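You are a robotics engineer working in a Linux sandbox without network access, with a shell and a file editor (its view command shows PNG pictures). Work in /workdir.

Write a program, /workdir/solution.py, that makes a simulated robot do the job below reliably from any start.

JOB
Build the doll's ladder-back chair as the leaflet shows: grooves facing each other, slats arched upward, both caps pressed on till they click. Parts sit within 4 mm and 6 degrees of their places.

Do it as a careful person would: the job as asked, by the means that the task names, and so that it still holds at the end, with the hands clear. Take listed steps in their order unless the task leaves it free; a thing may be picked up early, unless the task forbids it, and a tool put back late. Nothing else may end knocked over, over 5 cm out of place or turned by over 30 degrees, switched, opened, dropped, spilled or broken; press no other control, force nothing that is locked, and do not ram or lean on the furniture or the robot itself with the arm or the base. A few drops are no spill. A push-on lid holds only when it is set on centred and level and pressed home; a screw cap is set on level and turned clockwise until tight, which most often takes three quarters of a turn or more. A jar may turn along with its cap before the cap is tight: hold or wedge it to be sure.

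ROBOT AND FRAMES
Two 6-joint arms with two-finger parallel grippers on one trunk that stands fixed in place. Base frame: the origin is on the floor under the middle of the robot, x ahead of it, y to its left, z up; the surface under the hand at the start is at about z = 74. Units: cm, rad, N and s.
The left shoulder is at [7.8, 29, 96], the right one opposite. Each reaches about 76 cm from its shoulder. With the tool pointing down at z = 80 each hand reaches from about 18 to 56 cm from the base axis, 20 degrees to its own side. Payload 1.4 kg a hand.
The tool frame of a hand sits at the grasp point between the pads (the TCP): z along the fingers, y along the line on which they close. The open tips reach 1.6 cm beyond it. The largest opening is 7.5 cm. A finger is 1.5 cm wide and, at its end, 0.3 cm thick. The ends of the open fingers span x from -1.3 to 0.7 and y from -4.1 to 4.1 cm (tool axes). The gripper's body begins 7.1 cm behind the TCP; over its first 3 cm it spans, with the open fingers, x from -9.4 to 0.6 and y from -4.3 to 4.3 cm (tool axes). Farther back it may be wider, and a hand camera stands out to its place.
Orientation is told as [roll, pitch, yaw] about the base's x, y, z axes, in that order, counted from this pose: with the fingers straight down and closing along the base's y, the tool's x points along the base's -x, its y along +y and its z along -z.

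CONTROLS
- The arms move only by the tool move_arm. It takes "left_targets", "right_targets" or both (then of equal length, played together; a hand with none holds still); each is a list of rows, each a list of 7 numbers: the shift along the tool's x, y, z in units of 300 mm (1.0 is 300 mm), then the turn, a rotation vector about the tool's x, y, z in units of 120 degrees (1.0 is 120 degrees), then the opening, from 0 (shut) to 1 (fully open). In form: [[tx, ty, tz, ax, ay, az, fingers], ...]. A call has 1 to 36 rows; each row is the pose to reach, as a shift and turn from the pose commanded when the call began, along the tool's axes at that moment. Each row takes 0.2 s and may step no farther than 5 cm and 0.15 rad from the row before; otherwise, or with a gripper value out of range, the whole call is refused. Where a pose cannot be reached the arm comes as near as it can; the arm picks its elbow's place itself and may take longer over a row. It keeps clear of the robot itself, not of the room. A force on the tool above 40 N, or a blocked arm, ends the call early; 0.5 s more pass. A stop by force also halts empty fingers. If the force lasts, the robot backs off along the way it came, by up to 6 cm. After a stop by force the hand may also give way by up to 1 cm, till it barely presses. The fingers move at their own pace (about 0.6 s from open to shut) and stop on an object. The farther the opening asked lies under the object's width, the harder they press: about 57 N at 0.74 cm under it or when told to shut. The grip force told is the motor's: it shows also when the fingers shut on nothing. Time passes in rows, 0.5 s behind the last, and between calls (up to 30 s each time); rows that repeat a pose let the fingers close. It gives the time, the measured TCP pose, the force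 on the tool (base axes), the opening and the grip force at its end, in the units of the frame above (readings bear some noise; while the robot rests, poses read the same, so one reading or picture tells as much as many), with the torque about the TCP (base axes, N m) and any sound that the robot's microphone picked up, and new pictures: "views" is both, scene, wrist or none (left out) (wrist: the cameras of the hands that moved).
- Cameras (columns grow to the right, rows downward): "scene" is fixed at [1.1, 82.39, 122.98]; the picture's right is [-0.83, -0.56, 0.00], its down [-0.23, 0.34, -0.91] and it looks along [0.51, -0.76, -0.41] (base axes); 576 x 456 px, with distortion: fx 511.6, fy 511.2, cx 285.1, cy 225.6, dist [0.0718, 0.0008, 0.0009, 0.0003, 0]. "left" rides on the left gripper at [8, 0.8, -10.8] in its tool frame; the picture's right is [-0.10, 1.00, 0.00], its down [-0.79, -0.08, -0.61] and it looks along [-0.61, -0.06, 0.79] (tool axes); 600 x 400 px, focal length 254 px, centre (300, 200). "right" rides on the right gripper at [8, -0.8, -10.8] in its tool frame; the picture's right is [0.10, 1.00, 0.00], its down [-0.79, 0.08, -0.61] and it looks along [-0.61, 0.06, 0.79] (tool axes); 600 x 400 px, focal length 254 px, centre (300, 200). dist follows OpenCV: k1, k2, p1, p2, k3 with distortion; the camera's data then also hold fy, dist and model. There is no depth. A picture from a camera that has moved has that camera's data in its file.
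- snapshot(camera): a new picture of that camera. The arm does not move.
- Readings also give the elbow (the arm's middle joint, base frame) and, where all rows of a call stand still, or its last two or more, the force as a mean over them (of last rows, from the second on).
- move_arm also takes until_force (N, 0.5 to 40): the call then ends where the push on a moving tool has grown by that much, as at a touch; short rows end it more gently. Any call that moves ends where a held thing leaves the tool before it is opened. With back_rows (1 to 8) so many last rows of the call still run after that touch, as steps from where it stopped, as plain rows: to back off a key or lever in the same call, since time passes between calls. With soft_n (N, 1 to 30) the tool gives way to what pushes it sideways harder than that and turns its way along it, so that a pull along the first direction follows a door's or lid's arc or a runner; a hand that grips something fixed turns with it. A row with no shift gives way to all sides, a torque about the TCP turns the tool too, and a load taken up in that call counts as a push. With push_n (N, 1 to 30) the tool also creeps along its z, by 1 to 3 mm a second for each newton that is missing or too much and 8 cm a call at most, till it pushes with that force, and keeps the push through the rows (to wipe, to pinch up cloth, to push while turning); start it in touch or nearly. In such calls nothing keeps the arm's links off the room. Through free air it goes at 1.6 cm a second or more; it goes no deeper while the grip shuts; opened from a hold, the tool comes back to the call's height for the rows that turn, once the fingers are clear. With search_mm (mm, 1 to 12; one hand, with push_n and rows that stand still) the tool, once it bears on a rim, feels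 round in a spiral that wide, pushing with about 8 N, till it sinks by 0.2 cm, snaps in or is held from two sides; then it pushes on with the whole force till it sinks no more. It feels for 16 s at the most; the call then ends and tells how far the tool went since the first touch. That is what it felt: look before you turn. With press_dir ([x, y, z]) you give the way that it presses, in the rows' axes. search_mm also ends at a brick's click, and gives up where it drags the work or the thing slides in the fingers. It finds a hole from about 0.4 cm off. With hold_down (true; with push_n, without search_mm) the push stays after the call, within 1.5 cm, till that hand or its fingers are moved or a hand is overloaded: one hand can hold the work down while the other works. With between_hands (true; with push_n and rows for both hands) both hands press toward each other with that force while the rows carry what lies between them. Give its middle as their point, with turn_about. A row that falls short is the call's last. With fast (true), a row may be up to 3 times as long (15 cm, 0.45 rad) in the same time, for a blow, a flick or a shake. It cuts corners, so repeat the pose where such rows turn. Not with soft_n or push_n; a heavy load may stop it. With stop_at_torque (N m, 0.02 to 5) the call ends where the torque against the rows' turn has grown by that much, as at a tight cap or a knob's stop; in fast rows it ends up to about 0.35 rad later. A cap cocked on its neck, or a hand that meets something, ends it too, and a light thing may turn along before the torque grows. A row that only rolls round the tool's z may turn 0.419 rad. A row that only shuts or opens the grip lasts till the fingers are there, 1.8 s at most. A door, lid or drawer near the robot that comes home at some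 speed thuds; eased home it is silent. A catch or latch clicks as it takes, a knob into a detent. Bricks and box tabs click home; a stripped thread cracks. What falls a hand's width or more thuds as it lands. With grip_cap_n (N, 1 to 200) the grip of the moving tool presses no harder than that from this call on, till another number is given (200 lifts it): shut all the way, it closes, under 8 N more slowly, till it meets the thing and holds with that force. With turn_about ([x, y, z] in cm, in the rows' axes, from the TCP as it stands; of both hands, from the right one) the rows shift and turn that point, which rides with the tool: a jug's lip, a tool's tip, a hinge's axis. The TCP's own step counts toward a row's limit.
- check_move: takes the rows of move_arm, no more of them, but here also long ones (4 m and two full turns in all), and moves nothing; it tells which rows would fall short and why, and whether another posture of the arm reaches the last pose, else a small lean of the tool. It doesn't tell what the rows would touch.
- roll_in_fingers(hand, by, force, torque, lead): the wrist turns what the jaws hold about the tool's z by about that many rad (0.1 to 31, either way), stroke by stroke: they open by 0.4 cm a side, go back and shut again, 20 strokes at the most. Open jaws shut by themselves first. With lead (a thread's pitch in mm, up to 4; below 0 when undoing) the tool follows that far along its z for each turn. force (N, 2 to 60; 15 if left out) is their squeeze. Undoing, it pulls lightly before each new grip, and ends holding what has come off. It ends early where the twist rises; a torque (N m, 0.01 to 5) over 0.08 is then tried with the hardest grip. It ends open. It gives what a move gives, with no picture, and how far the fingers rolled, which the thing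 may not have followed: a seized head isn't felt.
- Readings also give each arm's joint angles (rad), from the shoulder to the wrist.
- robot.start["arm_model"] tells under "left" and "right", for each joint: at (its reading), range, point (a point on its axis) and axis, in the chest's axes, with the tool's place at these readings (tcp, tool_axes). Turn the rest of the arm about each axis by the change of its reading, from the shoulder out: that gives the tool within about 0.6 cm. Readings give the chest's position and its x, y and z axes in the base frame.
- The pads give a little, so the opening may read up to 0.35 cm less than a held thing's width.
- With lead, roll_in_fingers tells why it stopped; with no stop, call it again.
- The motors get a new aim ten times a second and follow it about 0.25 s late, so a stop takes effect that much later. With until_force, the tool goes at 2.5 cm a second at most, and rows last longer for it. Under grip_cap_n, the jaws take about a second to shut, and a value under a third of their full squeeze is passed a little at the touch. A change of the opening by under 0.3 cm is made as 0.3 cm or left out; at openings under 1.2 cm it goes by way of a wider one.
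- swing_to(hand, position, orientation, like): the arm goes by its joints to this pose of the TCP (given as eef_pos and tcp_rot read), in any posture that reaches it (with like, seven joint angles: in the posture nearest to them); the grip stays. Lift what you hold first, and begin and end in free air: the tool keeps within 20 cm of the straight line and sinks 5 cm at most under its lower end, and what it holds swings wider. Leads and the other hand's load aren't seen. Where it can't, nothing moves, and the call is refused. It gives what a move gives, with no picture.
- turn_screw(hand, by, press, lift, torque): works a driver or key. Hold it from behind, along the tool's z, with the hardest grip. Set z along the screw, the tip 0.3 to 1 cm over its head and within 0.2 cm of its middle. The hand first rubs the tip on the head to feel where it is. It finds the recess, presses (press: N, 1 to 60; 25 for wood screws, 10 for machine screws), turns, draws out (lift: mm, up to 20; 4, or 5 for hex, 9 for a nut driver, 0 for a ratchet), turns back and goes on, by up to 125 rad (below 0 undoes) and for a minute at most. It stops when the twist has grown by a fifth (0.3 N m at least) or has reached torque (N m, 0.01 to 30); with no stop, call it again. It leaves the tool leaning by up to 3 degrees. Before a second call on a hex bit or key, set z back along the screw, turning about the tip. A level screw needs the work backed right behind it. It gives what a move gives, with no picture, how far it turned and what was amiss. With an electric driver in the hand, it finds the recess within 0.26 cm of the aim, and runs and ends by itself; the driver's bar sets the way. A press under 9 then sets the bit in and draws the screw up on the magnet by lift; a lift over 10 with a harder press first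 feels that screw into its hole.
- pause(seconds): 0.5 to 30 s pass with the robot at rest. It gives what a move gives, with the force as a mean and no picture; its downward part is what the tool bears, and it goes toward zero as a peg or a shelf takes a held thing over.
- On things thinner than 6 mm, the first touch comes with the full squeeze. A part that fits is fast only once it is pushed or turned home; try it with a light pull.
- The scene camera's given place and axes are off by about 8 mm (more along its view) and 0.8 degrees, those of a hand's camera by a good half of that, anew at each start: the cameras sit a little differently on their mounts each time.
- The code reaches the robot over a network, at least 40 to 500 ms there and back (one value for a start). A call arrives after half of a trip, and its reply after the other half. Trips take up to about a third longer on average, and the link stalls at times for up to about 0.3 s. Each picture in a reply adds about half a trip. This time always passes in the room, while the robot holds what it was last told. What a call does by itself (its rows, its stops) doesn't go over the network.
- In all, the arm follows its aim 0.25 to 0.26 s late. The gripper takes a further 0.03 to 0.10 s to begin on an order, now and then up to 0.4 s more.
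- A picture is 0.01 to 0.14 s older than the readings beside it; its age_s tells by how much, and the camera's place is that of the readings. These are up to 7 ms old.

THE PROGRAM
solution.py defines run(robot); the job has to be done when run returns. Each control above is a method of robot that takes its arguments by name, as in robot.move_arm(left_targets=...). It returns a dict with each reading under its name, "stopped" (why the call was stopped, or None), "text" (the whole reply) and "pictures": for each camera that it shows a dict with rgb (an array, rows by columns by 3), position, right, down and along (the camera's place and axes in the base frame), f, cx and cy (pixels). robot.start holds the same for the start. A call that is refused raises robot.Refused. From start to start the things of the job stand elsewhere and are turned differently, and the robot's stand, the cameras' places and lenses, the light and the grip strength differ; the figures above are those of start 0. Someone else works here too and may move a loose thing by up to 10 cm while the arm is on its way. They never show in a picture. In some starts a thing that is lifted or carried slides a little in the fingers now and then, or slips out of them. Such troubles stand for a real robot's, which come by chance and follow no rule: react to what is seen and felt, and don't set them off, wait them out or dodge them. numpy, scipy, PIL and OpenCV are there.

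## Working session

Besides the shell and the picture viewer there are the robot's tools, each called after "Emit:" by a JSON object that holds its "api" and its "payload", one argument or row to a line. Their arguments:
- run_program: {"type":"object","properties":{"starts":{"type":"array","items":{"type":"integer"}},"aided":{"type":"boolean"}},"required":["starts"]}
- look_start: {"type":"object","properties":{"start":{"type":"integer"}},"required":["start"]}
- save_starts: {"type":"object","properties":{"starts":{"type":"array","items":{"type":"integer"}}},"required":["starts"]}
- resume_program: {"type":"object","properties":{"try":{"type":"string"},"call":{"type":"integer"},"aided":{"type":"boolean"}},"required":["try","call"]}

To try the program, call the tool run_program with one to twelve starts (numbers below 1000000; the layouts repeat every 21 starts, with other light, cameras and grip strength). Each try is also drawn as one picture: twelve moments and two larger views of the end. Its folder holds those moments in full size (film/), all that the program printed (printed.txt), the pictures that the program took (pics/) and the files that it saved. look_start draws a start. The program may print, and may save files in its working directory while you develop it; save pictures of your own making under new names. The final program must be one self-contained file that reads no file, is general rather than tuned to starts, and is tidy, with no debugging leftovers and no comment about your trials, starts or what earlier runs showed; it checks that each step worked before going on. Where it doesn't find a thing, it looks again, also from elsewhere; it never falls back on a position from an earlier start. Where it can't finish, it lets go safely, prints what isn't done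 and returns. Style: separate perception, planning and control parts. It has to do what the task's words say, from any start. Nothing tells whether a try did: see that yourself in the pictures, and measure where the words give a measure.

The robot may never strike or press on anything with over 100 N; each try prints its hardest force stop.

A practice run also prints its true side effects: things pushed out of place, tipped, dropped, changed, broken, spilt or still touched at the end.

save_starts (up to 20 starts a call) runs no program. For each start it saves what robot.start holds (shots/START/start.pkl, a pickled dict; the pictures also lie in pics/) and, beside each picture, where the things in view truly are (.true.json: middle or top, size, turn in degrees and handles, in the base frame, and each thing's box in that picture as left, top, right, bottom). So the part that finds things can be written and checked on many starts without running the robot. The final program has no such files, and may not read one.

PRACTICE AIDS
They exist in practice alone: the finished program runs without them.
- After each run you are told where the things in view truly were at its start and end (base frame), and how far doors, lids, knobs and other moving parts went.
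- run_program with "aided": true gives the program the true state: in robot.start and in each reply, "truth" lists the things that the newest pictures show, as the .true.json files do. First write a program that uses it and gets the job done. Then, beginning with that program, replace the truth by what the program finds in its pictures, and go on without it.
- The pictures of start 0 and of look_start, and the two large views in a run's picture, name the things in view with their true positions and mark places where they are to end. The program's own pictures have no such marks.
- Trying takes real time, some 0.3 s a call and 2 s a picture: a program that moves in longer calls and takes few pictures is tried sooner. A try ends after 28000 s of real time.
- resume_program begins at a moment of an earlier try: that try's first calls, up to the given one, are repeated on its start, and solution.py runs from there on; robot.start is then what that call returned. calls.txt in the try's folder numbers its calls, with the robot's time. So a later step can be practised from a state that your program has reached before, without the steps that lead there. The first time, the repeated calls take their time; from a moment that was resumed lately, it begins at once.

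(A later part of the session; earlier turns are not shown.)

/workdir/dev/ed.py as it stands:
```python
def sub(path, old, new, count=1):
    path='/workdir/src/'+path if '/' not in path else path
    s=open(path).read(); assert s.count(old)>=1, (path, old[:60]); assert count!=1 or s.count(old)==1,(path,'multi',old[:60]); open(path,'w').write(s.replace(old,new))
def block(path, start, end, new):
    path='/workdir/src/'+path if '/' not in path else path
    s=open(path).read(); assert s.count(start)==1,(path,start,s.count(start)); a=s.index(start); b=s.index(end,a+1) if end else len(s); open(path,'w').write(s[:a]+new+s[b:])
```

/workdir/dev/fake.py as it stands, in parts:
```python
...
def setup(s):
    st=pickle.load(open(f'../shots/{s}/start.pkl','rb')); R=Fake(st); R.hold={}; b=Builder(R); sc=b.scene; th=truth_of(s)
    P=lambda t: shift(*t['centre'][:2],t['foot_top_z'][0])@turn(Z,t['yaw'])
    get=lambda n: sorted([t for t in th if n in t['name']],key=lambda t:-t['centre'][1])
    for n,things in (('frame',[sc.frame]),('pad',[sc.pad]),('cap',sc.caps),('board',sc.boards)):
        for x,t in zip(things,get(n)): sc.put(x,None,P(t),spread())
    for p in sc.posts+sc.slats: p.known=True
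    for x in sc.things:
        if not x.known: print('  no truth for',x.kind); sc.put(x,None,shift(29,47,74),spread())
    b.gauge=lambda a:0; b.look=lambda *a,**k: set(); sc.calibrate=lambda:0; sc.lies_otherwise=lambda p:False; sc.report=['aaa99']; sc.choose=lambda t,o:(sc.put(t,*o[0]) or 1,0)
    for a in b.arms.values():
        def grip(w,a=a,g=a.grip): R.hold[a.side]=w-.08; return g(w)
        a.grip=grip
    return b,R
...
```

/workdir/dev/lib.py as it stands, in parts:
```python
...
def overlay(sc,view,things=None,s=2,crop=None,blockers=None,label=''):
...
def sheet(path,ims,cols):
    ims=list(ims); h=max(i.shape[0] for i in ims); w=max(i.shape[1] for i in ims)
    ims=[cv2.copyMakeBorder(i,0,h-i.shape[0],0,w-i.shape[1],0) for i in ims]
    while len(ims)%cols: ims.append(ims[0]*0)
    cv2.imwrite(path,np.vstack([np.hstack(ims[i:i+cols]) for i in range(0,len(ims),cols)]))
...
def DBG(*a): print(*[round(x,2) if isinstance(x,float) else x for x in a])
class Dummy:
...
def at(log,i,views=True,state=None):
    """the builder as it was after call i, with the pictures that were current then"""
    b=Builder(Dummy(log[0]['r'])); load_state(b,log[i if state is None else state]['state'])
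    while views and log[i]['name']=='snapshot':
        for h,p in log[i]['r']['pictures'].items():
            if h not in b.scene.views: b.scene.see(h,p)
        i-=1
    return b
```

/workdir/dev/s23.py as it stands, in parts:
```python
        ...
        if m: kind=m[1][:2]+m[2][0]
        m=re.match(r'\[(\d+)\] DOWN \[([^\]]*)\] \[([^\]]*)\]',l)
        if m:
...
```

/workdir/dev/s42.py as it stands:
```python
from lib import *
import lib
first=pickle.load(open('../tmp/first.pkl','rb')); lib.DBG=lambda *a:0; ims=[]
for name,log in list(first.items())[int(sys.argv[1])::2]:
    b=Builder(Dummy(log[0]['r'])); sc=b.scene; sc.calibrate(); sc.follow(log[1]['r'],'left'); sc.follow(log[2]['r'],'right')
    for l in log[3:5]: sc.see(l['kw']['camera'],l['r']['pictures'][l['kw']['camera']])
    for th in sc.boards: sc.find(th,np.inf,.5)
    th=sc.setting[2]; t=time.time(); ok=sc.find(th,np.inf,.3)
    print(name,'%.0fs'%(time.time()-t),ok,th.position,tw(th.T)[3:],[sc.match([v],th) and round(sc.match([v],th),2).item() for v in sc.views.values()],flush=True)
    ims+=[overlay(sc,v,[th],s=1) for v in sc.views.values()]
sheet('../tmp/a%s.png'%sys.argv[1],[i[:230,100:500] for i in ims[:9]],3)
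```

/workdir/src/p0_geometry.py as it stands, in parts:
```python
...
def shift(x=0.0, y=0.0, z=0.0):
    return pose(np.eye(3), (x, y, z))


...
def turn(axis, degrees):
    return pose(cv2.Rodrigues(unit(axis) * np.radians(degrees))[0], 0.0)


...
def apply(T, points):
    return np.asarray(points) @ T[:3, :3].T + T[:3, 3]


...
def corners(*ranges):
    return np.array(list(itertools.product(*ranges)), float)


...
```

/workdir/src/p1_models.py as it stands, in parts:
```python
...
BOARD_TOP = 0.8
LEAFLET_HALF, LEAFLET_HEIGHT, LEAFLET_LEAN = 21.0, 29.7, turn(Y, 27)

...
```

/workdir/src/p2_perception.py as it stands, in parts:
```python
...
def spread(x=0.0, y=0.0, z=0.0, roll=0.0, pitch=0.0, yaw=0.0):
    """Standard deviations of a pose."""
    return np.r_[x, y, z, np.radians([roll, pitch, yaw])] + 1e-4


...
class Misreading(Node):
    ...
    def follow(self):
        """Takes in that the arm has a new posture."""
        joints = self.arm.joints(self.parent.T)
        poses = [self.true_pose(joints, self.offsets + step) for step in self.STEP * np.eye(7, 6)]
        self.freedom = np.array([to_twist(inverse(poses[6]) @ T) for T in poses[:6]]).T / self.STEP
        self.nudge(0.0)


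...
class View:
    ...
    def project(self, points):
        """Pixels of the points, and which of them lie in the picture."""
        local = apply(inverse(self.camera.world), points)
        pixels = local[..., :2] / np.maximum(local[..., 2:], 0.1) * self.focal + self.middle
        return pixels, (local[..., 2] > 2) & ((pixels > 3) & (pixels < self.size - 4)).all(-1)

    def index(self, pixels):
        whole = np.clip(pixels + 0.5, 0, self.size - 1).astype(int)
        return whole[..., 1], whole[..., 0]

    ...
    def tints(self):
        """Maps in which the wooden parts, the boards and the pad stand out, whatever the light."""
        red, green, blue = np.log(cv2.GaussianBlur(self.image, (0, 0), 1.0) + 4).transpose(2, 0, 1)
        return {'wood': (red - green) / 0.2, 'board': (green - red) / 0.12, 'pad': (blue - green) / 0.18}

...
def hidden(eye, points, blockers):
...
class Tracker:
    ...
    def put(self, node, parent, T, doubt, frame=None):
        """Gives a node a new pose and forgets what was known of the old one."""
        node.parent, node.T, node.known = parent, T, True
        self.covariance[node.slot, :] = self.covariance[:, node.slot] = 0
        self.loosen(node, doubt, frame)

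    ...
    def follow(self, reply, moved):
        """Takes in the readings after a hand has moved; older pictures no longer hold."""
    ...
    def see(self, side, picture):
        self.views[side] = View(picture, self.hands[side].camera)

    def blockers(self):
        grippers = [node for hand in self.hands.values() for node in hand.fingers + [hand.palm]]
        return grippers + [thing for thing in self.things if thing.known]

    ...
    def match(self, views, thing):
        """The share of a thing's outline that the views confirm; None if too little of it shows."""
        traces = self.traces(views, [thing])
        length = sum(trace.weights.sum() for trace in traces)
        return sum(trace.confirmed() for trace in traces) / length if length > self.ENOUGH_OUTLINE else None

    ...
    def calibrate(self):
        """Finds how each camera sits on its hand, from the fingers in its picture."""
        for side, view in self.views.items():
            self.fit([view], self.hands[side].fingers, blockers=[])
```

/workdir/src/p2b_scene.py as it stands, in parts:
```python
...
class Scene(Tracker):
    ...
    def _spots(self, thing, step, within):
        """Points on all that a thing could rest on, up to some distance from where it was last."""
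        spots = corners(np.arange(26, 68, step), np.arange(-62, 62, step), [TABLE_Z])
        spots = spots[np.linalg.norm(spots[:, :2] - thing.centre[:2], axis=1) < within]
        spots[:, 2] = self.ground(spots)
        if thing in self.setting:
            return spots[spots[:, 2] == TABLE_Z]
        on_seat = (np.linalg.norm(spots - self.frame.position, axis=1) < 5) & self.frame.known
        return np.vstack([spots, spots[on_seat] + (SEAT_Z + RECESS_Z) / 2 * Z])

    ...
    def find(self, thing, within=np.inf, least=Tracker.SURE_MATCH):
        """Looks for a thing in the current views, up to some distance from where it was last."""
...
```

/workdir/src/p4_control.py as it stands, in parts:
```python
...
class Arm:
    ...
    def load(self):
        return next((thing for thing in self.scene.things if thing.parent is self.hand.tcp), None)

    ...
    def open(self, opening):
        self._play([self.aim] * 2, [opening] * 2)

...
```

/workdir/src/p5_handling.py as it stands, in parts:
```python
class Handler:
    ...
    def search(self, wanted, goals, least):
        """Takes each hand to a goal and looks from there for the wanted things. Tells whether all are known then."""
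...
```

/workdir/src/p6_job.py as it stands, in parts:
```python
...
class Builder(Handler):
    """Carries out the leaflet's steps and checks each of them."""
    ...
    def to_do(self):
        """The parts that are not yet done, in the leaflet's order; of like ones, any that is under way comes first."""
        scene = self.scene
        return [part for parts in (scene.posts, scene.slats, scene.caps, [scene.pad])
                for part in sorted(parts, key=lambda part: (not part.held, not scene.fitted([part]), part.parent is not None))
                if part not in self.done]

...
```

```bash
cd /workdir/dev; export OMP_NUM_THREADS=1 OPENBLAS_NUM_THREADS=1
python - <<'E'
from ed import *
sub('p1_models.py','turn(Y, 27)','turn(Y, 29)')
sub('p2b_scene.py','np.arange(26, 68, step)',"np.arange(26, 80 if thing.kind == 'leaflet' else 68, step)")
E
(python s42.py 0 > ../tmp/o0.txt &  python s42.py 1 > ../tmp/o1.txt; wait); cat ../tmp/o0.txt ../tmp/o1.txt; grep -l leaflet ../shots/*/pics/*.true.json | head -3; python - <<'E'
import json,glob
print({t['name'] for f in glob.glob('/workdir/shots/*/pics/*.true.json') for t in json.load(open(f))['things']})
E
```

```text
015_start21 2s True [64.32 -0.66 74.27] [-0.11 -0.48  5.72] [0.63, 0.71]
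015_start23 1s True [70.87  4.42 74.11] [-0.04 -0.66 -8.96] [0.77, 0.77]
015_start25 2s True [64.71  9.   74.06] [-0.   -0.13 -3.07] [0.75, 0.62]
015_start27 1s True [64.97  4.76 74.27] [ 0.02 -0.16 -5.63] [0.73, 0.71]
015_start29 1s True [64.16  4.24 74.23] [0.01 0.46 0.85] [0.77, 0.77]
015_start31 2s True [ 70.43 -10.29  74.15] [ 0.02 -1.07  2.01] [0.73, 0.8]
018_start33 4s True [64.45  0.82 74.09] [-0.04  1.    0.57] [0.6, 0.61]
018_start35 1s True [64.11  1.4  74.28] [ 0.    0.59 -0.49] [0.77, 0.69]
018_start37 1s True [65.91 11.74 74.14] [ 0.02 -1.39  1.41] [0.72, 0.74]
018_start39 1s True [69.65  3.44 74.12] [-0.04 -0.37  1.78] [0.78, 0.74]
018_start41 1s True [65.2  10.86 74.32] [-0.12  0.58  0.83] [0.83, 0.77]
018_start44 1s True [70.72  4.36 74.24] [ 0.01 -0.39 -8.7 ] [0.72, 0.72]
015_start22 1s True [69.89  5.32 74.28] [ 0.02 -0.52 -1.47] [0.67, 0.73]
015_start24 3s True [64.81 10.3  74.16] [ 0.01  0.45 -1.65] [0.76, 0.55]
015_start26 5s True [65.    1.28 74.11] [-0.01 -0.33  0.33] [0.7, 0.59]
015_start28 1s True [64.8   8.32 74.31] [ 0.03 -0.34 -1.55] [0.8, 0.75]
015_start30 1s True [64.72 -0.14 74.28] [ 0.03 -0.11  1.41] [0.74, 0.83]
015_start32 1s True [64.81 -5.82 74.25] [-0.01 -0.24 -1.27] [0.65, 0.7]
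018_start34 1s True [64.26  2.93 74.27] [0.01 0.44 1.06] [0.72, 0.69]
018_start36 1s True [60.55  0.49 74.23] [-0.01 -0.85 -0.31] [0.71, 0.73]
018_start38 2s True [64.78  9.71 74.21] [ 0.02  0.71 -0.89] [0.72, 0.62]
018_start40 6s True [60.98  0.41 74.22] [-0.01 -1.12  1.25] [0.68, 0.58]
018_start43 2s True [70.03  5.3  74.11] [-0.05 -0.93 -0.67] [0.68, 0.78]
018_start45 2s True [64.98 10.07 74.23] [-0.    0.06 -2.05] [0.69, 0.69]
../shots/15/pics/000_left.true.json
../shots/15/pics/000_right.true.json
../shots/15/pics/000_scene.true.json
{'seat pad', 'arched slat', 'post cap', 'leaflet', 'grooved post', 'parts board', 'doll chair frame'}
```

```bash
cd /workdir/dev; python - <<'E'
import json,glob
for s in range(21):
    for f in glob.glob(f'/workdir/shots/{s}/pics/*scene.true.json'):
        for t in json.load(open(f))['things']:
            if t['name']=='leaflet': print(s,{k:v for k,v in t.items() if k not in('name','box')})
E
cat /workdir/src/p3b_planner.py
```

```text
15 {'centre': [69.2, 1.0, 87.3], 'size': [42.0, 19.3, 26.5], 'yaw': -93.0, 'tilt': 0, 'foot_top_z': [74.0, 100.5]}


# =============================================================================
# Planning
# =============================================================================

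# The tool's pose in the part's frame, the width held, the opening beforehand, how much it is disliked,
# and how far the shutting fingers lean the part over.
Grasp = namedtuple('Grasp', 'T width opening cost lean', defaults=[np.eye(4)])


def tips_at(point, yaw, pitch):
    """The tool's pose with the lowest corner of the fingertips at the height of a point, and centred over it."""
    return tool_pose(np.add(point, 0.6 * abs(np.sin(np.radians(pitch))) * Z), yaw, pitch) @ shift(z=-1.6)


def grasps_for(kind):
    """The grasps from above, by which a part is put in and pressed home."""
    if kind == 'frame':
        rims = [((m * 4.43, -0.7), 90, 1.15) for m in (-1, 1)] + [((0, -3.97), 0, 0.8), ((0, 3.26), 0, 2.22)]
        return [Grasp(tips_at((*spot, RECESS_Z + 0.06), yaw + flip, pitch), width, width + 2.2, abs(pitch - 14) / 20)
                for spot, yaw, width in rims for flip in (0, 180) for pitch in (8, 20, 32)]
    if kind == 'post':
        return [Grasp(tool_pose(height * Z, yaw, pitch), 1.5, 4.2, abs(pitch - 34) / 12 + 4 * (yaw != 180))
                for yaw in (0, 90, 180, 270) for pitch, height in ((25, 11.0), (34, 10.2), (42, 10.2), (50, 10.2))]
    if kind == 'slat':
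        return [Grasp(way @ tips_at((0.5, 0, 1.8), 0, pitch), 0.4, 2.6, pitch / 20 + abs(lean) / 2, turn(X, lean))
                for way in EITHER_WAY for pitch in (15, 22, 29, 36, 43) for lean in (0, -6, 6, -12, 12)]
    if kind == 'cap':
        return [Grasp(tool_pose(BALL_Z * Z, yaw, pitch) @ shift(x=0.15, z=-0.6), 1.85, 4.0, abs(pitch - 25) / 20)
                for yaw in range(0, 360, 20) for pitch in (5, 15, 25, 35, 45)]
    return [Grasp(way @ tips_at((0, 0, 1.05), 0, pitch), 5.5, 7.5, abs(pitch - 10) / 20)
            for way in EITHER_WAY for pitch in (-20, -10, 0, 10, 20, 30)]


def side_grasps_for(kind):
    """The grasps by which a part that lies on its side is taken up."""
    if kind == 'cap':
        return [Grasp(tool_pose(BALL_Z * Z, yaw, pitch) @ shift(x=0.15, z=-out), 1.85, 4.0, cost + abs(pitch) / 30)
                for yaw in range(0, 360, 20) for pitch in (-105, -90, -75, -60, -45, 70, 80, 90, 100, 115)
                for out, cost in ((1.0, 2), (1.35, 20))]
    if kind == 'post':
        spots = [roll @ shift(z=height) @ turn(Y, 90) @ way for roll in turned(90) for height in (3.2, 5) for way in EITHER_WAY]
        width, depth, most_lean = 1.5, 0.55, 15
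    elif kind == 'slat':
        flank = shift(1.9, 0, slat_band(1.9).mean()) @ turn(Y, 28)
        spots = [way @ flank @ turn(X, face) for way in EITHER_WAY for face in (-90, 90)]
        width, depth, most_lean = 1.1, 0.2, 8
    else:
        return []
    return [Grasp(spot @ tips_at(-depth * Z, 0, pitch), width, width + 1.8, abs(pitch) / 15 + abs(lean) / 4,
                  spot @ turn(X, lean) @ inverse(spot))
            for spot in spots for pitch in (-15, 0, 15, 27, 37, 45) for lean in (0, -most_lean, most_lean)]


def all_grasps_for(kind):
    return grasps_for(kind) + side_grasps_for(kind)


def final_grasps_for(kind):
    """The grasps by which a part can be brought to its place."""
    return all_grasps_for(kind) if kind == 'cap' else grasps_for(kind)


def held_from_above(part):
    return tilt(part.T) > 120


def pokes_at(point):
    """The ways of setting the shut fingertips on a point of a part."""
    return [Grasp(tips_at(point, yaw, pitch), 0.0, 0.0, pitch / 30) for yaw in (0, 90, 180, 270) for pitch in (10, 25, 40)]


def hooks_at(point):
    """The ways of setting the rear fingertip of an open hand on a point of the seat, leaning away from the chair's back."""
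    return [Grasp(shift(*point) @ turn(X, lean) @ shift(y=-3.75) @ way @ tips_at((0, 0, 0), 0, pitch), 7.2, 7.5,
                  abs(lean - 20) / 4 + abs(pitch - 15) / 20)
            for lean in (15, 18, 21, 24) for way in EITHER_WAY for pitch in (0, 15, 30)]


class Mating:
    """A point of a held part and the opening in the chair that it has to enter.

    `attitude` is the part's turn relative to the frame; `mouth` is a point of the part `host`.
    """

    def __init__(self, part, tip, attitude, host, mouth):
        self.part, self.tip, self.attitude = part, np.array(tip, float), attitude
        self.host, self.mouth = host, mouth

    @property
    def opening(self):
        """The opening's pose, level and turned as the chair is."""
        return shift(*apply(self.host.world, self.mouth)) @ turn(Z, heading(self.host.lineage[-1].world[:3, 0]))

    @property
    def offset(self):
        return apply(inverse(self.opening) @ self.part.world, self.tip)

    def tool(self, x=0.0, y=0.0, z=0.0):
        """The pose of the tool that gives the tip this offset from the opening."""
        return self.opening @ shift(x, y, z) @ self.attitude @ shift(*-self.tip) @ inverse(self.part.T)


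class Planner:
    """Chooses places, grasps, viewpoints and paths that are in reach and clear of things."""

    ROOM_TO_WORK, ROOM_TO_PASS = 1.0, 3.0
    BEST_SITE = np.array([37.0, 1.0, TABLE_Z])
    FOREARM = np.array([4.5] * 11 + [2.8])       # its radius at each of the points that `limbs` gives
    TRUNK = corners([9], range(-12, 13, 4), range(80, 130, 4))
    PLATFORM = np.vstack([corners([x], np.arange(-42, 43, 1.5), [z]) for x, z in ((16, 80), (16, 83.3), (13, 83.3), (10, 83.3))])

    def __init__(self, scene):
        self.scene = scene
        self.arms = {side: hand.arm for side, hand in scene.hands.items()}
        self.whim = 0.0         # how much chance goes into the choice of a grasp, so that a failing one isn't tried for ever

    def slack(self, side, tcp):
        return self.arms[side].slack(self.scene.hands[side].joints_at(tcp)) - 0.05

    def limbs(self, side, tcp):
        """Points on the middle lines of an arm's column, its upper arm, and its forearm with the wrist's motor."""
        arm = self.arms[side]
        frames = arm.frames(arm.joints(tcp))
        base, shoulder, elbow, hinge, wrist = (F[:3, 3] for F in frames[:5])
        return (np.linspace(base - 13 * Z, base, 5), np.linspace(shoulder, elbow, 8),
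                np.vstack([np.linspace(elbow, hinge, 8), np.linspace(hinge, wrist, 3), apply(frames[4], 6.5 * X)]))

    def obstacles(self, side, with_other_hand=True, without=None, rises=(0,)):
        """Points on all that a hand could run into, and the extra berth that each one gets.

        The other hand counts at each of the heights `rises` over where it is.
        """
        other = self.scene.hands[other_side(side)]
        groups = [(self.TRUNK, 0.0), (self.PLATFORM, 2.2)]
        groups += [(apply(thing.world, thing.shape.skin), 0.0) for thing in self.scene.known()
                   if without not in thing.lineage and (not thing.held or (with_other_hand and other.tcp in thing.lineage))]
        for rise in rises if with_other_hand else ():
            berth = 0.5 if rise else 2.0
            column, upper_arm, forearm = self.limbs(other_side(side), raised(other.tcp.world, rise))
            groups += [(apply(raised(node.world, rise), node.shape.skin), berth) for node in other.fingers + [other.palm]]
            groups += [(np.vstack([column, upper_arm]), 4 + berth), (forearm, self.FOREARM - 0.3 + berth)]
        return np.vstack([points for points, _ in groups]), np.concatenate([np.full(len(p), berth) for p, berth in groups])

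    def clearance(self, side, tcp, obstacles, width=None, loaded=False):
        """The room round a hand at a pose. Fingers and their load need 1 cm less, which is credited to them."""
        hand, (points, berths) = self.scene.hands[side], obstacles
        width = hand.width if width is None else width
        bodies = [(tcp, hand.palm.shape, 0.0)]
        bodies += [(tcp @ shift(y=m * width / 2), finger.shape, 1.0) for m, finger in zip((-1, 1), hand.fingers)]
        if loaded:
            bodies += [(tcp @ thing.seen_from(hand.tcp), thing.shape, 1.0) for thing in self.scene.family(hand.tcp)]
        (column, upper_arm, forearm), eye = self.limbs(side, tcp), [(tcp @ hand.mount)[:3, 3]]
        room = min(*(cdist(forearm, points) - berths).min(1) - self.FOREARM, cdist(eye, column).min() - 9, cdist(eye, upper_arm).min() - 7.3)
        for T, shape, credit in bodies:
            vertices, local = apply(T, shape.vertices), apply(inverse(T), points)
            room = min(room, credit + (vertices[:, 2] - self.scene.ground(vertices)).min())
            near = np.linalg.norm(local - shape.centre, axis=1) < shape.radius + berths + 4
            if near.any():
                room = min(room, credit + (shape.distance(local[near]) - berths[near]).min())
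        return min(room, 4.0)

    def _through(self, side, stops):
        """Closely spaced poses along straight lines in joint space."""
        arm, hand, poses = self.arms[side], self.scene.hands[side], []
        joints = [hand.joints_at(stop) for stop in stops]
        joints[1:-1] = [arm.within_range(q) for q in joints[1:-1]]
        for a, b in zip(joints, joints[1:]):
            distance, angle = gap(arm.tcp(a), arm.tcp(b))
            count = int(np.ceil(max(distance / 2.2, angle / 5.5, np.abs(b - a).max() / 0.12)))
            poses += [hand.pose_at(q) for q in np.linspace(a, b, count + 1)[1:]]
        return poses or [stops[-1]]

    def path(self, side, goal, width=None):
        """Poses that take a hand and its load to a goal, over or round what is in the way; None if there are none."""
        hand, obstacles = self.scene.hands[side], self.obstacles(side)
        start, width = hand.tcp.world, max(hand.width, width or 0.0)
        ends = [(T[:3, 3], self.clearance(side, T, obstacles, width, True)) for T in (start, goal)]

        def shortfall(T):
            needed = min([self.ROOM_TO_PASS] + [room - 0.4 + np.linalg.norm((T[:3, 3] - at) * (0.35, 0.35, 0.1)) for at, room in ends])
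            return needed - self.clearance(side, T, obstacles, width, True)

        def way_out(T, level, back):
            """Stops that lead straight up to a level and, past the first, toward the shoulder too."""
            inward, height = unit(np.r_[self.arms[side].base[:2] - T[:2, 3], 0]), max(0.0, level - T[2, 3])
            return [T] + [shift(*step) @ T for step in np.linspace(min(height, 3) * Z, height * Z + back * inward, 2 + int(height / 7))]

        low, high = sorted([start[2, 3], goal[2, 3]])
        routes = [[start, goal]] + [way_out(start, level, back) + way_out(goal, level, back)[::-1]
                                    for level in [low, low + 4, low + 9, *np.arange(high, 117, 4)] for back in (0, 7, 14)]
        routes.sort(key=lambda stops: sum(gap(a, b)[0] for a, b in zip(stops, stops[1:])))
        best, least = None, 1.3
        for stops in routes:
            poses, worst = self._through(side, stops), 0.0
            for T in poses:
                worst = max(worst, shortfall(T))
                if worst >= least:
                    break
            else:
                best, least = poses, worst
                if worst == 0:
                    break
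        return best

    def first_room(self, side, poses, width):
        """The number of the first of some poses at which the fingers can go to a width without touching anything."""
        obstacles, widths = self.obstacles(side), np.linspace(self.scene.hands[side].width, width, 3)
        return next((k for k, T in enumerate(poses) if all(self.clearance(side, T, obstacles, w) > 2.5 for w in widths)), len(poses) - 1)

    def deepest(self, side, tcp, least, most):
        """How far, between two bounds, a hand can go straight down from a pose."""
        obstacles, depths = self.obstacles(side, False), np.linspace(least, most, 30)
        return max([least, *itertools.takewhile(lambda depth: self.clearance(side, raised(tcp, -depth), obstacles) > 1.3, depths)])

    def lookout(self, side, number=0):
        """Poses high over a hand's own side from which it overlooks the table; the first is its resting place."""
        x, y, z, yaw, pitch = [(28, 26, 104, -6, 13), (30, 38, 102, 14, 0), (30, 17, 103, 5, 0), (37, 22, 103, 15, 26)][number]
        m = 1 if side == 'left' else -1
        return tool_pose((x, m * y, z), m * yaw, pitch)

    def _out_of_view(self, side, tcp, points):
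        """Which points the camera of a shut hand misses from a pose: those beside its picture or behind the hand."""
        hand, local = self.scene.hands[side], apply(inverse(tcp), points)
        x, y, depth = apply(inverse(hand.mount), local).T
        behind = [node.shape.hides(hand.mount[:3, 3], local, 0.3) for node in hand.fingers + [hand.palm]]
        return np.any(behind + [abs(x) > 1.1 * depth, abs(y) > 0.72 * depth], 0)

    def viewpoint(self, side, points, elevation, across=None):
        """A pose from which a shut hand's camera sees the points and the chair, as square to the heading `across` as may be."""
        hand, target = self.scene.hands[side], np.mean(points, 0)
        obstacles, outward = self.obstacles(side, rises=(-5, 0, 3)), self.arms[side].outward(target)
        blockers = [node for node in self.scene.blockers() if node.parent is not hand.tcp]
        seat = apply(self.scene.frame.world, corners((-5, 0, 5), (-4, 4), [SEAT_Z]))
        bearing, dip, distance, aside, above = corners(outward + np.arange(-75, 76, 12.5), elevation + np.array([-12, 0, 12]),
                                                       range(17, 33, 3), range(-40, 41, 20), range(-22, 27, 12)).T
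        eyes = target - distance[:, None] * tool_poses(bearing, 90 - dip, 0 * dip)[:, :3, 2]
        tcps = tool_poses(bearing + aside, 52 + above - dip, 0 * dip) @ shift(*-hand.mount[:3, 3])
        tcps[:, :3, 3] += eyes
        costs = distance + abs(dip - elevation) / 5 + abs(bearing + aside - outward) / 25 + cdist(eyes, [hand.camera.position])[:, 0] / 20
        costs += 0 if across is None else 14 * abs(np.cos(np.radians(bearing - across)))
        costs[self.slack(side, tcps) < 0.05] = np.inf
        best, least = self.lookout(side), np.inf
        for k in np.argsort(costs):
            if costs[k] < least:
                missed = hidden(eyes[k], points, blockers) | self._out_of_view(side, tcps[k], points)
                cost = costs[k] + 30 * missed.mean() + 10 * self._out_of_view(side, tcps[k], seat).mean()
                if cost < least and self.clearance(side, tcps[k], obstacles, 0.0) > 3.0:
                    best, least = tcps[k], cost
        if across is not None: eye = (best @ hand.mount)[:3, 3]; DBG('view', side, float(least), 'far %.0f off %.0f seat %.1f' % (np.linalg.norm(eye - target), wrap(2 * (heading(target - eye) - across - 90)) / 2, 1 - self._out_of_view(side, best, seat).mean()))  #DEV
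        return best

    def site(self, part):
        """The best free place for the chair that leaves a hand room to take a part."""
        frame, spots = self.scene.frame, corners(np.arange(32, 51), np.arange(-14, 15), [TABLE_Z])
        costs = np.linalg.norm(spots - self.BEST_SITE, axis=1) + np.maximum(0, -spots[:, 1]) / 2
        for thing in self.scene.known():
            if frame not in thing.lineage and not thing.held:
                costs += 30 * np.maximum(0, 8.5 - thing.shape.distance(apply(inverse(thing.world), spots + 0.5 * Z)))
        stances = [self.stance(spot) for spot in spots[np.argsort(costs)[:300]]]
        chair = np.vstack([apply(thing.seen_from(frame), thing.shape.skin) for thing in self.scene.family(frame)])
        holds = [] if part.held or frame in part.lineage else self.picks(part, all_grasps_for(part.kind), without=frame)
        holds = holds[::1 + len(holds) // 12]
        return next((stance for stance in stances for _, side, grasp in holds
                     if self.pick_cost(side, part.world, grasp, (apply(stance, chair), np.full(len(chair), 1.8))) < np.inf), stances[0])

    def stance(self, spot):
        """The chair's pose at a spot: turned so that each arm can set in a post and watch the other at it."""
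        return shift(*spot[:2], TABLE_Z) @ turn(Z, self.arms['left'].outward(spot) - 28)

    def strain(self, side, tcp, leeway=0.0):
        """Grows as poses near the joints' ends, lie far out or lean out of the arm's plane; infinite out of reach."""
        arm, slack = self.arms[side], np.minimum(self.slack(side, tcp), self.slack(side, raised(tcp, 5))) + leeway
        out = np.linalg.norm(tcp[..., :2, 3] - arm.base[:2], axis=-1)
        return np.where(slack > 0, 0.2 / (abs(slack) + 0.05), np.inf) + out / 15 + abs(arm.joints(tcp)[..., 4])

    def pick_cost(self, side, lies, grasp, obstacles):
        """How awkward it is to come down on a part where it lies and take it so; infinite if it can't be done."""
        tcp, rooms = lies @ grasp.lean @ grasp.T, []
        strain = self.strain(side, tcp) if tcp[2, 2] < -0.5 else np.inf
        for height in (0.3, 2.5, 5, 8) if strain < np.inf else ():
            rooms.append(self.clearance(side, raised(tcp, height), obstacles, grasp.opening))
            if rooms[-1] < self.ROOM_TO_WORK + 0.1 * (height - 0.3):
                return np.inf
        return grasp.cost + strain + sum(max(0, 2.2 - room) for room in rooms[1:]) + 3 * abs(tcp[2, 1])

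    def picks(self, part, grasps, without=None):
        """The cost, hand and grasp of each way in which an empty hand can take a part, the easiest first."""
        options = []
        for side, hand in self.scene.hands.items():
            if not self.scene.family(hand.tcp):
                obstacles, whims = self.obstacles(side, False, without), self.whim * self.scene.random.random(len(grasps))
                options += [(self.pick_cost(side, part.world, grasp, obstacles) + whim, side, grasp) for grasp, whim in zip(grasps, whims)]
        return sorted((option for option in options if option[0] < np.inf), key=lambda option: option[0])

    def best_place(self, side, grasp, places, leeway=0.0):
        """The cost and number of the place to which a hand most easily brings what it holds so."""
        obstacles, tcps = self.obstacles(side, False), np.reshape(places, (-1, 4, 4)) @ grasp.T
        strains = self.strain(side, tcps, leeway / 10)
        for k in np.argsort(strains):
            if strains[k] < np.inf and self.clearance(side, tcps[k], obstacles, grasp.width + 0.8) > self.ROOM_TO_WORK - leeway:
                return 2 * strains[k], k
        return np.inf, None

    def useful(self, side, grasps, places):
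        """Those of the grasps with which a hand gets to one of the places, each at the cost of that."""
        return [grasp._replace(cost=cost) for grasp in grasps if (cost := self.best_place(side, grasp, places)[0]) < np.inf]

    def transfer(self, part, grasps, places):
        """The best hand and grasp to take a part to one of the places; None if there is none."""
        best, least = None, np.inf
        for cost, side, grasp in self.picks(part, grasps):
            cost += self.best_place(side, grasp, places)[0] if cost + 4 < least else np.inf
            if cost < least:
                best, least = (side, grasp), cost
        return best

    def _room_between(self, giver, held, grasp):
        """The room between two hands on one part."""
        giving, taking = self.scene.hands[giver], self.scene.hands[other_side(giver)]
        points = np.vstack([finger.shape.skin + m * held.width / 2 * Y for m, finger in zip((-1, 1), giving.fingers)] + [giving.palm.shape.skin])
        points = apply(inverse(grasp.T) @ held.T, points)
        rooms = [finger.shape.distance(points - m * width / 2 * Y).min()
                 for m, finger in zip((-1, 1), taking.fingers) for width in (grasp.width, grasp.opening)]
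        return min(rooms + [taking.palm.shape.distance(points).min() - 1])

    def _taking_poses(self, side, count=20000):
        """Many poses between the arms in which a hand could take a part over, and how awkward each is."""
        draws = self.scene.random.uniform((30, -25, 86, -20, 0, -100), (55, 25, 112, 110, 85, 100), (count, 6))
        poses = tool_poses(draws[:, 3] * (1 if side == 'right' else -1), draws[:, 4], draws[:, 5])
        poses[:, :3, 3] = draws[:, :3]
        over_chair = np.maximum(0, 16 - np.linalg.norm(draws[:, :2] - self.scene.frame.position[:2], axis=1))
        costs = self.strain(side, poses) + self.strain(side, poses @ shift(z=-5)) + draws[:, 2] / 8 + over_chair / 4
        return poses[costs < np.inf], costs[costs < np.inf]

    def meetings(self, giver, held, grasps):
        """Yields the giver's pose and the taker's grasp for each way of handing over a part held so, the easiest first."""
        taker, options = other_side(giver), []
        grasps = [grasp for grasp in grasps if gap(grasp.lean, np.eye(4))[1] < 1 and self._room_between(giver, held, grasp) > 0.45]
        if not grasps:
            return
        (takings, strains), obstacles = self._taking_poses(taker), self.obstacles(giver, False)
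        for grasp in grasps:
            givings = takings @ (inverse(grasp.T) @ held.T)
            costs = np.where(givings[:, 2, 2] < 0.2, self.strain(giver, givings) + strains + grasp.cost, np.inf)
            best = [k for k in np.argsort(costs)[:150] if costs[k] < np.inf]
            options.append((costs.min(), givings[best], takings[best], grasp))
        for _, givings, takings, grasp in sorted(options, key=lambda option: option[0]):
            for giving, taking in zip(givings, takings):
                ends = ((giver, giving), (taker, taking), (taker, taking @ shift(z=-5)))
                if all(self.clearance(side, tcp, obstacles, grasp.opening, True) > 3.5 for side, tcp in ends) \
                        and cdist(self.limbs(giver, giving)[2], self.limbs(taker, taking)[2]).min() > 14:
                    yield giving, grasp
                    break

    def relay(self, part, holds, places):
        """Of some holds (hand and grasp), the first from which the fewest hand-overs lead to one of the places.

        Gives that hold and the first meeting, or None. Only posts and slats have room for two hands.
        """
        if part.kind not in ('post', 'slat'):
            return None
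        useful = {side: self.useful(side, grasps_for(part.kind), places) for side in SIDES}

        def last_meeting(side, held):
            return next(self.meetings(side, held, useful[other_side(side)]), None)

        for hold in holds:
            if meeting := last_meeting(*hold):
                return hold, meeting
        for hold in holds:
            for meeting in self.meetings(*hold, all_grasps_for(part.kind)):
                if last_meeting(other_side(hold[0]), meeting[1]):
                    return hold, meeting
        return None

    def first_hold(self, part, places):
        """The hand and grasp by which to pick up a part that is to go to one of the places; None if there is none."""
        choice = self.transfer(part, final_grasps_for(part.kind), places)
        if choice or self.scene.fitted([part]):
            return choice
        holds = [(side, grasp) for _, side, grasp in self.picks(part, all_grasps_for(part.kind))[:20]]
        plan = self.relay(part, holds, places)
        return plan[0] if plan else next(iter(holds), None)

    def resting_place(self, side, part, places):
        """A pose on a free bit of the table for the part in a hand, best one from which it can later go straight to one of the places."""
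        arm, obstacles, options = self.arms[side], self.obstacles(side, False), []
        spots = corners(np.arange(34, 50), np.arange(-45, 46), [TABLE_Z])
        heights = self.scene.ground(spots[:, None] + circle(part.shape.radius + 1, 0, 12))
        spots[:, 2] = heights.max(1)
        room = cdist(spots[:, :2], obstacles[0][obstacles[0][:, 2] > TABLE_Z + BOARD_TOP + 0.1, :2]).min(1) - part.shape.radius
        spot = spots[np.argmin(abs(np.linalg.norm((spots - arm.base)[:, :2], axis=1) - 33) / 4 + 20 * np.ptp(heights, 1) - np.minimum(room, 10))]
        later = self.useful(side, final_grasps_for(part.kind), places)
        for number, attitude in enumerate([part.world] + [tool_pose((0, 0, 0), 0, pitch) @ part.T for pitch in (15, -20, -38)]):
            for place in turned(20, attitude):
                place = shift(*spot - np.r_[apply(place, part.shape.centre)[:2], apply(place, part.shape.vertices)[:, 2].min()]) @ place
                tcp = place @ inverse(part.T)
                ease = min([30] + [self.pick_cost(side, place, grasp, obstacles) for grasp in later if (place @ grasp.T)[2, 2] < -0.8])
                tight = max(0, 2 - self.clearance(side, raised(tcp, 1.5), obstacles, loaded=True))
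                height = apply(place, part.shape.centre)[2] - spot[2]
                options.append((self.strain(side, tcp) + ease + 30 * (min(number, 1) + tight) + 15 * height, place))
        return min(options, key=lambda option: option[0])[1]

    def shove(self, part, grasps, goal):
        """The hand, grasp and turn that bring a part to a goal's spot, turned as far toward the goal as one grasp can."""
        wanted, options = heading((goal @ inverse(part.world))[:3, 0]), []
        for cost, side, grasp in self.picks(part, grasps):
            obstacles = self.obstacles(side, False, part)
            for whole in (wanted, wanted - np.copysign(360, wanted)):
                for angle in np.linspace(whole, 0, 2 + int(abs(whole) / 15)):
                    way = [slide(part.world, goal[:3, 3], angle, share) @ grasp.T for share in (1, 0.8, 0.6, 0.4, 0.2)]
                    if all(self.strain(side, tcp) < np.inf for tcp in way):
                        room = min(self.clearance(side, raised(tcp, 1), obstacles, grasp.opening) for tcp in way)
                        left_over, tight = abs(whole - angle), max(0, self.ROOM_TO_PASS - room)
                        if room > self.ROOM_TO_WORK:
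                            options.append((cost + 5 * (left_over > 0) + left_over / 20 + 4 * tight, side, grasp, angle))
                            break
        if not options:
            raise Trouble(f'no hand can take the {part.kind} as it lies')
        return min(options, key=lambda option: option[0])[1:]
```

```bash
cd /workdir/dev; export OMP_NUM_THREADS=1 OPENBLAS_NUM_THREADS=1
python - <<'E'
import re
L={}
for l in open('../tmp/o0.txt').readlines()+open('../tmp/o1.txt').readlines():
    s=int(re.search(r'start(\d+)',l).group(1))%21; a,b=re.findall(r'\[([^\]]*)\]',l)[:2]
    L[s]=(float(a.split()[0]),float(a.split()[1]),float(b.split()[2]))
from ed import *
sub('./fake.py',"    for p in sc.posts+sc.slats: p.known=True\n","    for p in sc.posts+sc.slats: p.known=True\n    x,y,yaw=%r[s]; sc.put(sc.setting[2],None,shift(x,y,74)@turn(Z,yaw),spread())\n"%L)
E
cat > s43.py <<'E'
from lib import *
import lib
first=pickle.load(open('../tmp/first.pkl','rb')); lib.DBG=lambda *a:0
def tint(sc,th):
    out=[]
    for v in sc.views.values():
        pts=apply(th.world,np.array([s.mean(0) for s in th.shape.solids]))
        px,sh=v.project(pts); sh&=~hidden(v.camera.position,pts,[n for n in sc.blockers() if n is not th])
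        tp,ts=v.project(corners(np.arange(28,60,2),np.arange(-45,45,2),[74]))
        k='pad' if th.kind=='pad' else 'wood'
        if sh.any(): out.append('%.2f/%.2f'%(np.median(v.tints[k][v.index(px[sh])]),np.median(v.tints[k][v.index(tp[ts])])))
    return ','.join(out)
for name,log in list(first.items())[int(sys.argv[1])::2]:
    b=Builder(Dummy(log[0]['r'])); sc=b.scene; t=time.time(); sc.calibrate(); sc.follow(log[1]['r'],'left'); sc.follow(log[2]['r'],'right')
    for l in log[3:5]: sc.see(l['kw']['camera'],l['r']['pictures'][l['kw']['camera']])
    for th in sc.setting+[b.frame]+b.to_do():
        if not th.known and th.parent is None: sc.find(th,np.inf,.5 if th.kind in('board','frame','leaflet') else .45)
    tr=[t for l in log for t in l['r'].get('truth',[])]
    print(name,'%.0fs'%(time.time()-t),*['%s %.1f m%.2f %s |'%(th.kind[:2],min(np.linalg.norm(np.array(x['centre'])-th.centre) for x in tr if x['name'].endswith(th.kind)),sc.match(sc.views.values(),th) or 0,tint(sc,th)) if th.known else None for th in [sc.frame,sc.posts[0],sc.slats[0]]+sc.caps],flush=True)
E
(python s43.py 0 > ../tmp/o0.txt &  python s43.py 1 > ../tmp/o1.txt; wait); cat ../tmp/o0.txt ../tmp/o1.txt
```

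```text
Still running in the background as job /tmp/bash_jobs.1000/96328b615d3c (pid 10513).
```

```bash
cat /tmp/bash_jobs.1000/96328b615d3c/stdout /tmp/bash_jobs.1000/96328b615d3c/stderr
```

```text
015_start21 38s fr 0.1 m0.74 2.48/0.96,2.42/0.79 | po 0.2 m0.73 2.85/0.96,1.92/0.79 | sl 0.1 m0.71 2.53/0.96,1.85/0.79 | ca 0.1 m0.79 2.73/0.96,2.24/0.79 | ca 0.1 m0.73 2.53/0.96 |
015_start23 47s fr 0.1 m0.74 2.83/1.60,2.57/1.36 | po 0.2 m0.76 3.25/1.60 | sl 0.1 m0.76 3.29/1.60,2.74/1.36 | ca 0.2 m0.80 3.22/1.60,2.47/1.36 | ca 0.1 m0.77 2.97/1.60 |
015_start25 60s fr 0.1 m0.74 2.36/0.95,2.73/1.13 | po 0.2 m0.77 2.54/0.95,2.54/1.13 | sl 0.2 m0.74 2.65/0.95,2.23/1.13 | ca 0.1 m0.79 2.28/0.95,2.56/1.13 | ca 0.2 m0.72 2.32/0.95,2.26/1.13 |
015_start27 66s fr 0.7 m0.70 2.32/1.09,3.00/1.34 | po 0.6 m0.71 2.79/1.09,2.87/1.34 | sl 1.1 m0.70 2.75/1.09,2.46/1.34 | ca 0.5 m0.76 2.70/1.09,2.67/1.34 | ca 14.8 m0.60 1.88/1.34 |
015_start29 54s fr 1.0 m0.76 2.63/1.20,2.75/1.30 | po 0.8 m0.78 2.76/1.20,2.60/1.30 | sl 1.4 m0.77 2.70/1.20,2.21/1.30 | ca 0.5 m0.80 2.75/1.20,2.68/1.30 | ca 1.3 m0.78 2.96/1.30 |
015_start31 43s fr 0.4 m0.73 1.74/0.90,2.32/1.04 | po 0.4 m0.76 2.44/0.90,2.20/1.04 | sl 0.4 m0.73 2.05/0.90,2.20/1.04 | ca 0.3 m0.78 1.72/0.90,2.34/1.04 | ca 0.4 m0.80 2.00/1.04 |
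018_start33 46s fr 0.2 m0.74 2.36/1.23,2.55/1.09 | po 0.3 m0.75 2.75/1.23,2.37/1.09 | sl 0.4 m0.77 2.74/1.23,2.42/1.09 | ca 0.2 m0.78 3.17/1.23,2.69/1.09 | ca 0.3 m0.77 2.45/1.23,2.51/1.09 |
018_start35 51s fr 0.3 m0.79 2.35/1.40,2.86/1.24 | po 0.2 m0.83 2.99/1.40,2.51/1.24 | sl 0.5 m0.77 2.93/1.40,2.20/1.24 | ca 0.1 m0.81 2.80/1.40,2.33/1.24 | ca 0.3 m0.75 2.99/1.40,2.84/1.24 |
018_start37 46s fr 0.1 m0.75 2.51/1.35,2.76/1.48 | po 0.2 m0.79 3.01/1.35,2.83/1.48 | sl 0.1 m0.72 2.89/1.35 | ca 0.1 m0.80 2.60/1.35,2.65/1.48 | ca 0.1 m0.73 2.43/1.35 |
018_start39 51s fr 0.4 m0.70 2.43/0.86,2.62/1.10 | po 0.5 m0.70 2.49/0.86 | sl 0.8 m0.73 2.15/0.86,2.37/1.10 | ca 0.4 m0.67 2.37/0.86,2.93/1.10 | ca 0.5 m0.78 2.15/0.86,2.22/1.10 |
018_start41 45s fr 0.2 m0.72 2.45/1.14,2.47/1.03 | po 0.2 m0.72 2.71/1.14,2.51/1.03 | sl 0.2 m0.72 2.70/1.14,2.18/1.03 | ca 0.1 m0.75 2.66/1.14,2.30/1.03 | ca 0.2 m0.72 2.29/1.14 |
018_start44 40s fr 0.4 m0.65 1.96/0.84,2.13/1.02 | po 0.4 m0.69 2.42/0.84 | sl 0.3 m0.71 2.05/0.84,2.09/1.02 | ca 0.4 m0.73 2.29/0.84,2.12/1.02 | ca 0.2 m0.65 2.04/0.84 |
015_start22 55s fr 0.2 m0.68 2.35/1.08,2.14/1.28 | po 0.2 m0.73 2.64/1.08,2.53/1.28 | sl 0.3 m0.74 2.27/1.08,2.52/1.28 | ca 0.2 m0.72 2.28/1.08,2.58/1.28 | ca 0.1 m0.80 2.61/1.28 |
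015_start24 85s fr 0.6 m0.69 3.00/1.32,2.21/1.26 | po 0.7 m0.73 2.93/1.32,2.81/1.26 | sl 0.6 m0.74 2.98/1.32,2.19/1.26 | ca 0.6 m0.77 2.82/1.32,2.38/1.26 | ca 14.3 m0.68 1.91/1.32,1.59/1.26 |
015_start26 58s fr 0.1 m0.75 1.92/0.77,2.06/1.04 | po 0.1 m0.80 2.49/0.77 | sl 0.3 m0.73 2.34/0.77,2.04/1.04 | ca 0.2 m0.73 2.14/0.77,2.49/1.04 | ca 0.2 m0.78 2.15/0.77,2.41/1.04 |
015_start28 95s fr 0.2 m0.69 2.55/1.04,2.32/1.32 | po 0.2 m0.70 2.70/1.04,2.67/1.32 | sl 0.4 m0.70 2.45/1.04,2.31/1.32 | ca 0.3 m0.73 2.22/1.04,2.70/1.32 | ca 0.9 m0.66 2.23/1.04 |
015_start30 44s fr 0.2 m0.73 2.76/0.87,2.19/0.87 | po 0.1 m0.74 2.60/0.87,2.19/0.87 | sl 0.2 m0.71 2.38/0.87,2.18/0.87 | ca 0.1 m0.78 2.58/0.87,2.15/0.87 | ca 0.2 m0.70 2.22/0.87,2.25/0.87 |
015_start32 55s fr 0.1 m0.70 2.11/1.04,2.71/1.19 | po 0.2 m0.73 2.94/1.04,2.43/1.19 | sl 0.1 m0.67 2.18/1.04,1.96/1.19 | ca 0.3 m0.78 2.54/1.04,2.25/1.19 | ca 0.1 m0.74 2.21/1.04,2.66/1.19 |
018_start34 59s fr 0.5 m0.71 2.50/1.35,2.78/1.40 | po 0.3 m0.76 2.87/1.35,2.75/1.40 | sl 1.1 m0.72 2.88/1.35,2.41/1.40 | ca 0.3 m0.78 2.66/1.35,2.63/1.40 | ca 0.8 m0.67 2.57/1.35 |
018_start36 57s fr 0.2 m0.73 2.94/1.25,2.94/1.42 | po 0.2 m0.75 2.79/1.25,2.58/1.42 | sl 0.3 m0.67 2.41/1.25,2.07/1.42 | ca 0.0 m0.77 2.79/1.25,2.90/1.42 | ca 0.4 m0.67 2.27/1.25 |
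018_start38 40s fr 0.1 m0.72 2.72/1.11,2.33/1.26 | po 0.2 m0.80 2.70/1.11 | sl 0.1 m0.76 2.78/1.11,2.40/1.26 | ca 0.1 m0.71 3.11/1.11,3.06/1.26 | ca 0.1 m0.74 2.59/1.11,2.73/1.26 |
018_start40 69s fr 0.2 m0.75 2.59/1.19,3.21/1.34 | po 0.3 m0.82 2.69/1.19,2.63/1.34 | sl 0.3 m0.77 2.60/1.19,2.60/1.34 | ca 0.2 m0.77 2.35/1.19,2.73/1.34 | ca 0.2 m0.77 2.70/1.19,2.63/1.34 |
018_start43 56s fr 0.3 m0.70 2.72/1.28,2.57/1.04 | po 0.4 m0.73 2.88/1.28,2.22/1.04 | sl 0.5 m0.76 2.45/1.28,2.47/1.04 | ca 0.4 m0.73 2.40/1.28,2.39/1.04 | ca 0.3 m0.83 2.29/1.04 |
018_start45 113s fr 0.6 m0.69 2.29/0.96,2.05/1.04 | po 0.7 m0.71 2.66/0.96,2.69/1.04 | sl 0.6 m0.71 2.51/0.96,2.19/1.04 | ca 0.6 m0.76 2.57/0.96,2.37/1.04 | ca 8.3 m0.61 1.82/0.96 |
```

```bash
cd /workdir/dev; export OMP_NUM_THREADS=1 OPENBLAS_NUM_THREADS=1
cat > s44.py <<'E'
from lib import *
import lib
first=pickle.load(open('../tmp/first.pkl','rb')); ims=[]
for name in sys.argv[2:]:
    log=first[name]; lib.DBG=lambda *a:0
    b=Builder(Dummy(log[0]['r'])); sc=b.scene; t=time.time(); sc.calibrate(); sc.follow(log[1]['r'],'left'); sc.follow(log[2]['r'],'right')
    for l in log[3:5]: sc.see(l['kw']['camera'],l['r']['pictures'][l['kw']['camera']])
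    for th in sc.setting+[b.frame]+b.to_do():
        if th is sc.caps[1]: lib.DBG=DBG
        if not th.known and th.parent is None: sc.find(th,np.inf,.5 if th.kind in('board','frame','leaflet') else .45)
    print(name,sc.caps[1].centre,{tuple(t['centre']) for l in log for t in l['r'].get('truth',[]) if 'cap' in t['name']})
    ims+=[overlay(sc,v,sc.caps,s=3,crop=(sc.caps[1].centre,50)) for v in sc.views.values()]
sheet('../tmp/a%s.png'%sys.argv[1],ims,4)
E
(python s44.py 0 015_start27 015_start24 > ../tmp/o0.txt &  python s44.py 1 018_start45 > ../tmp/o1.txt; wait); cat ../tmp/o0.txt ../tmp/o1.txt; python -c "
import cv2,numpy as np
cv2.imwrite('../tmp/a.png',np.vstack([cv2.imread('../tmp/a0.png'),cv2.imread('../tmp/a1.png')]))"
```

```text
   try cap 0.7 0.54 [ 38.97 -32.42  74.92] 86.0
   try cap 0.68 0.31 [ 51.11 -12.67  75.72] 86.0
   try cap 0.66 0.53 [ 38.52 -32.3   74.92] 86.0
   try cap 0.59 0.48 [31.46 39.19 74.92] 86.0
   try pad 0 0.4 [52.87 12.98 83.12] 7.43
   try pad 0.89 0.7 [ 42.94 -29.92  75.64] 0.0
015_start27 [ 38.98 -32.41  74.92] {(36.4, -17.9, 76.0), (30.6, 37.3, 75.2)}
   try cap 0.59 0.58 [43.13 43.55 75.72] 86.0
   try cap 0.56 0.49 [36.15 40.54 75.72] 86.0
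   try cap 0.55 0.31 [50.69 30.95 75.72] 86.0
   try cap 0.54 0.3 [37.06 36.71 75.72] 86.0
   try cap 0.52 0.36 [50.21 42.84 75.72] 86.0
   try pad 0 0.37 [56.59  4.18 83.15] 7.21
   try pad 0.89 0.65 [ 43.02 -27.41  75.64] 0.0
015_start24 [43.14 43.54 75.72] {(29.2, 46.8, 74.9), (42.4, -9.1, 76.0)}
   try cap 0.6 0.34 [43.41 41.27 75.72] 86.0
   try cap 0.54 0.46 [36.17 42.34 75.72] 86.0
   try cap 0.52 0.35 [43.94 38.38 75.72] 86.0
   try cap 0.51 0.32 [37.15 36.64 75.72] 86.0
   try pad 0 0.35 [56.76  4.21 83.14] 7.19
   try pad 0.9 0.71 [ 43.06 -27.4   75.64] 0.0
018_start45 [36.19 42.31 75.72] {(29.2, 46.8, 74.9), (42.4, -9.1, 76.0)}
```

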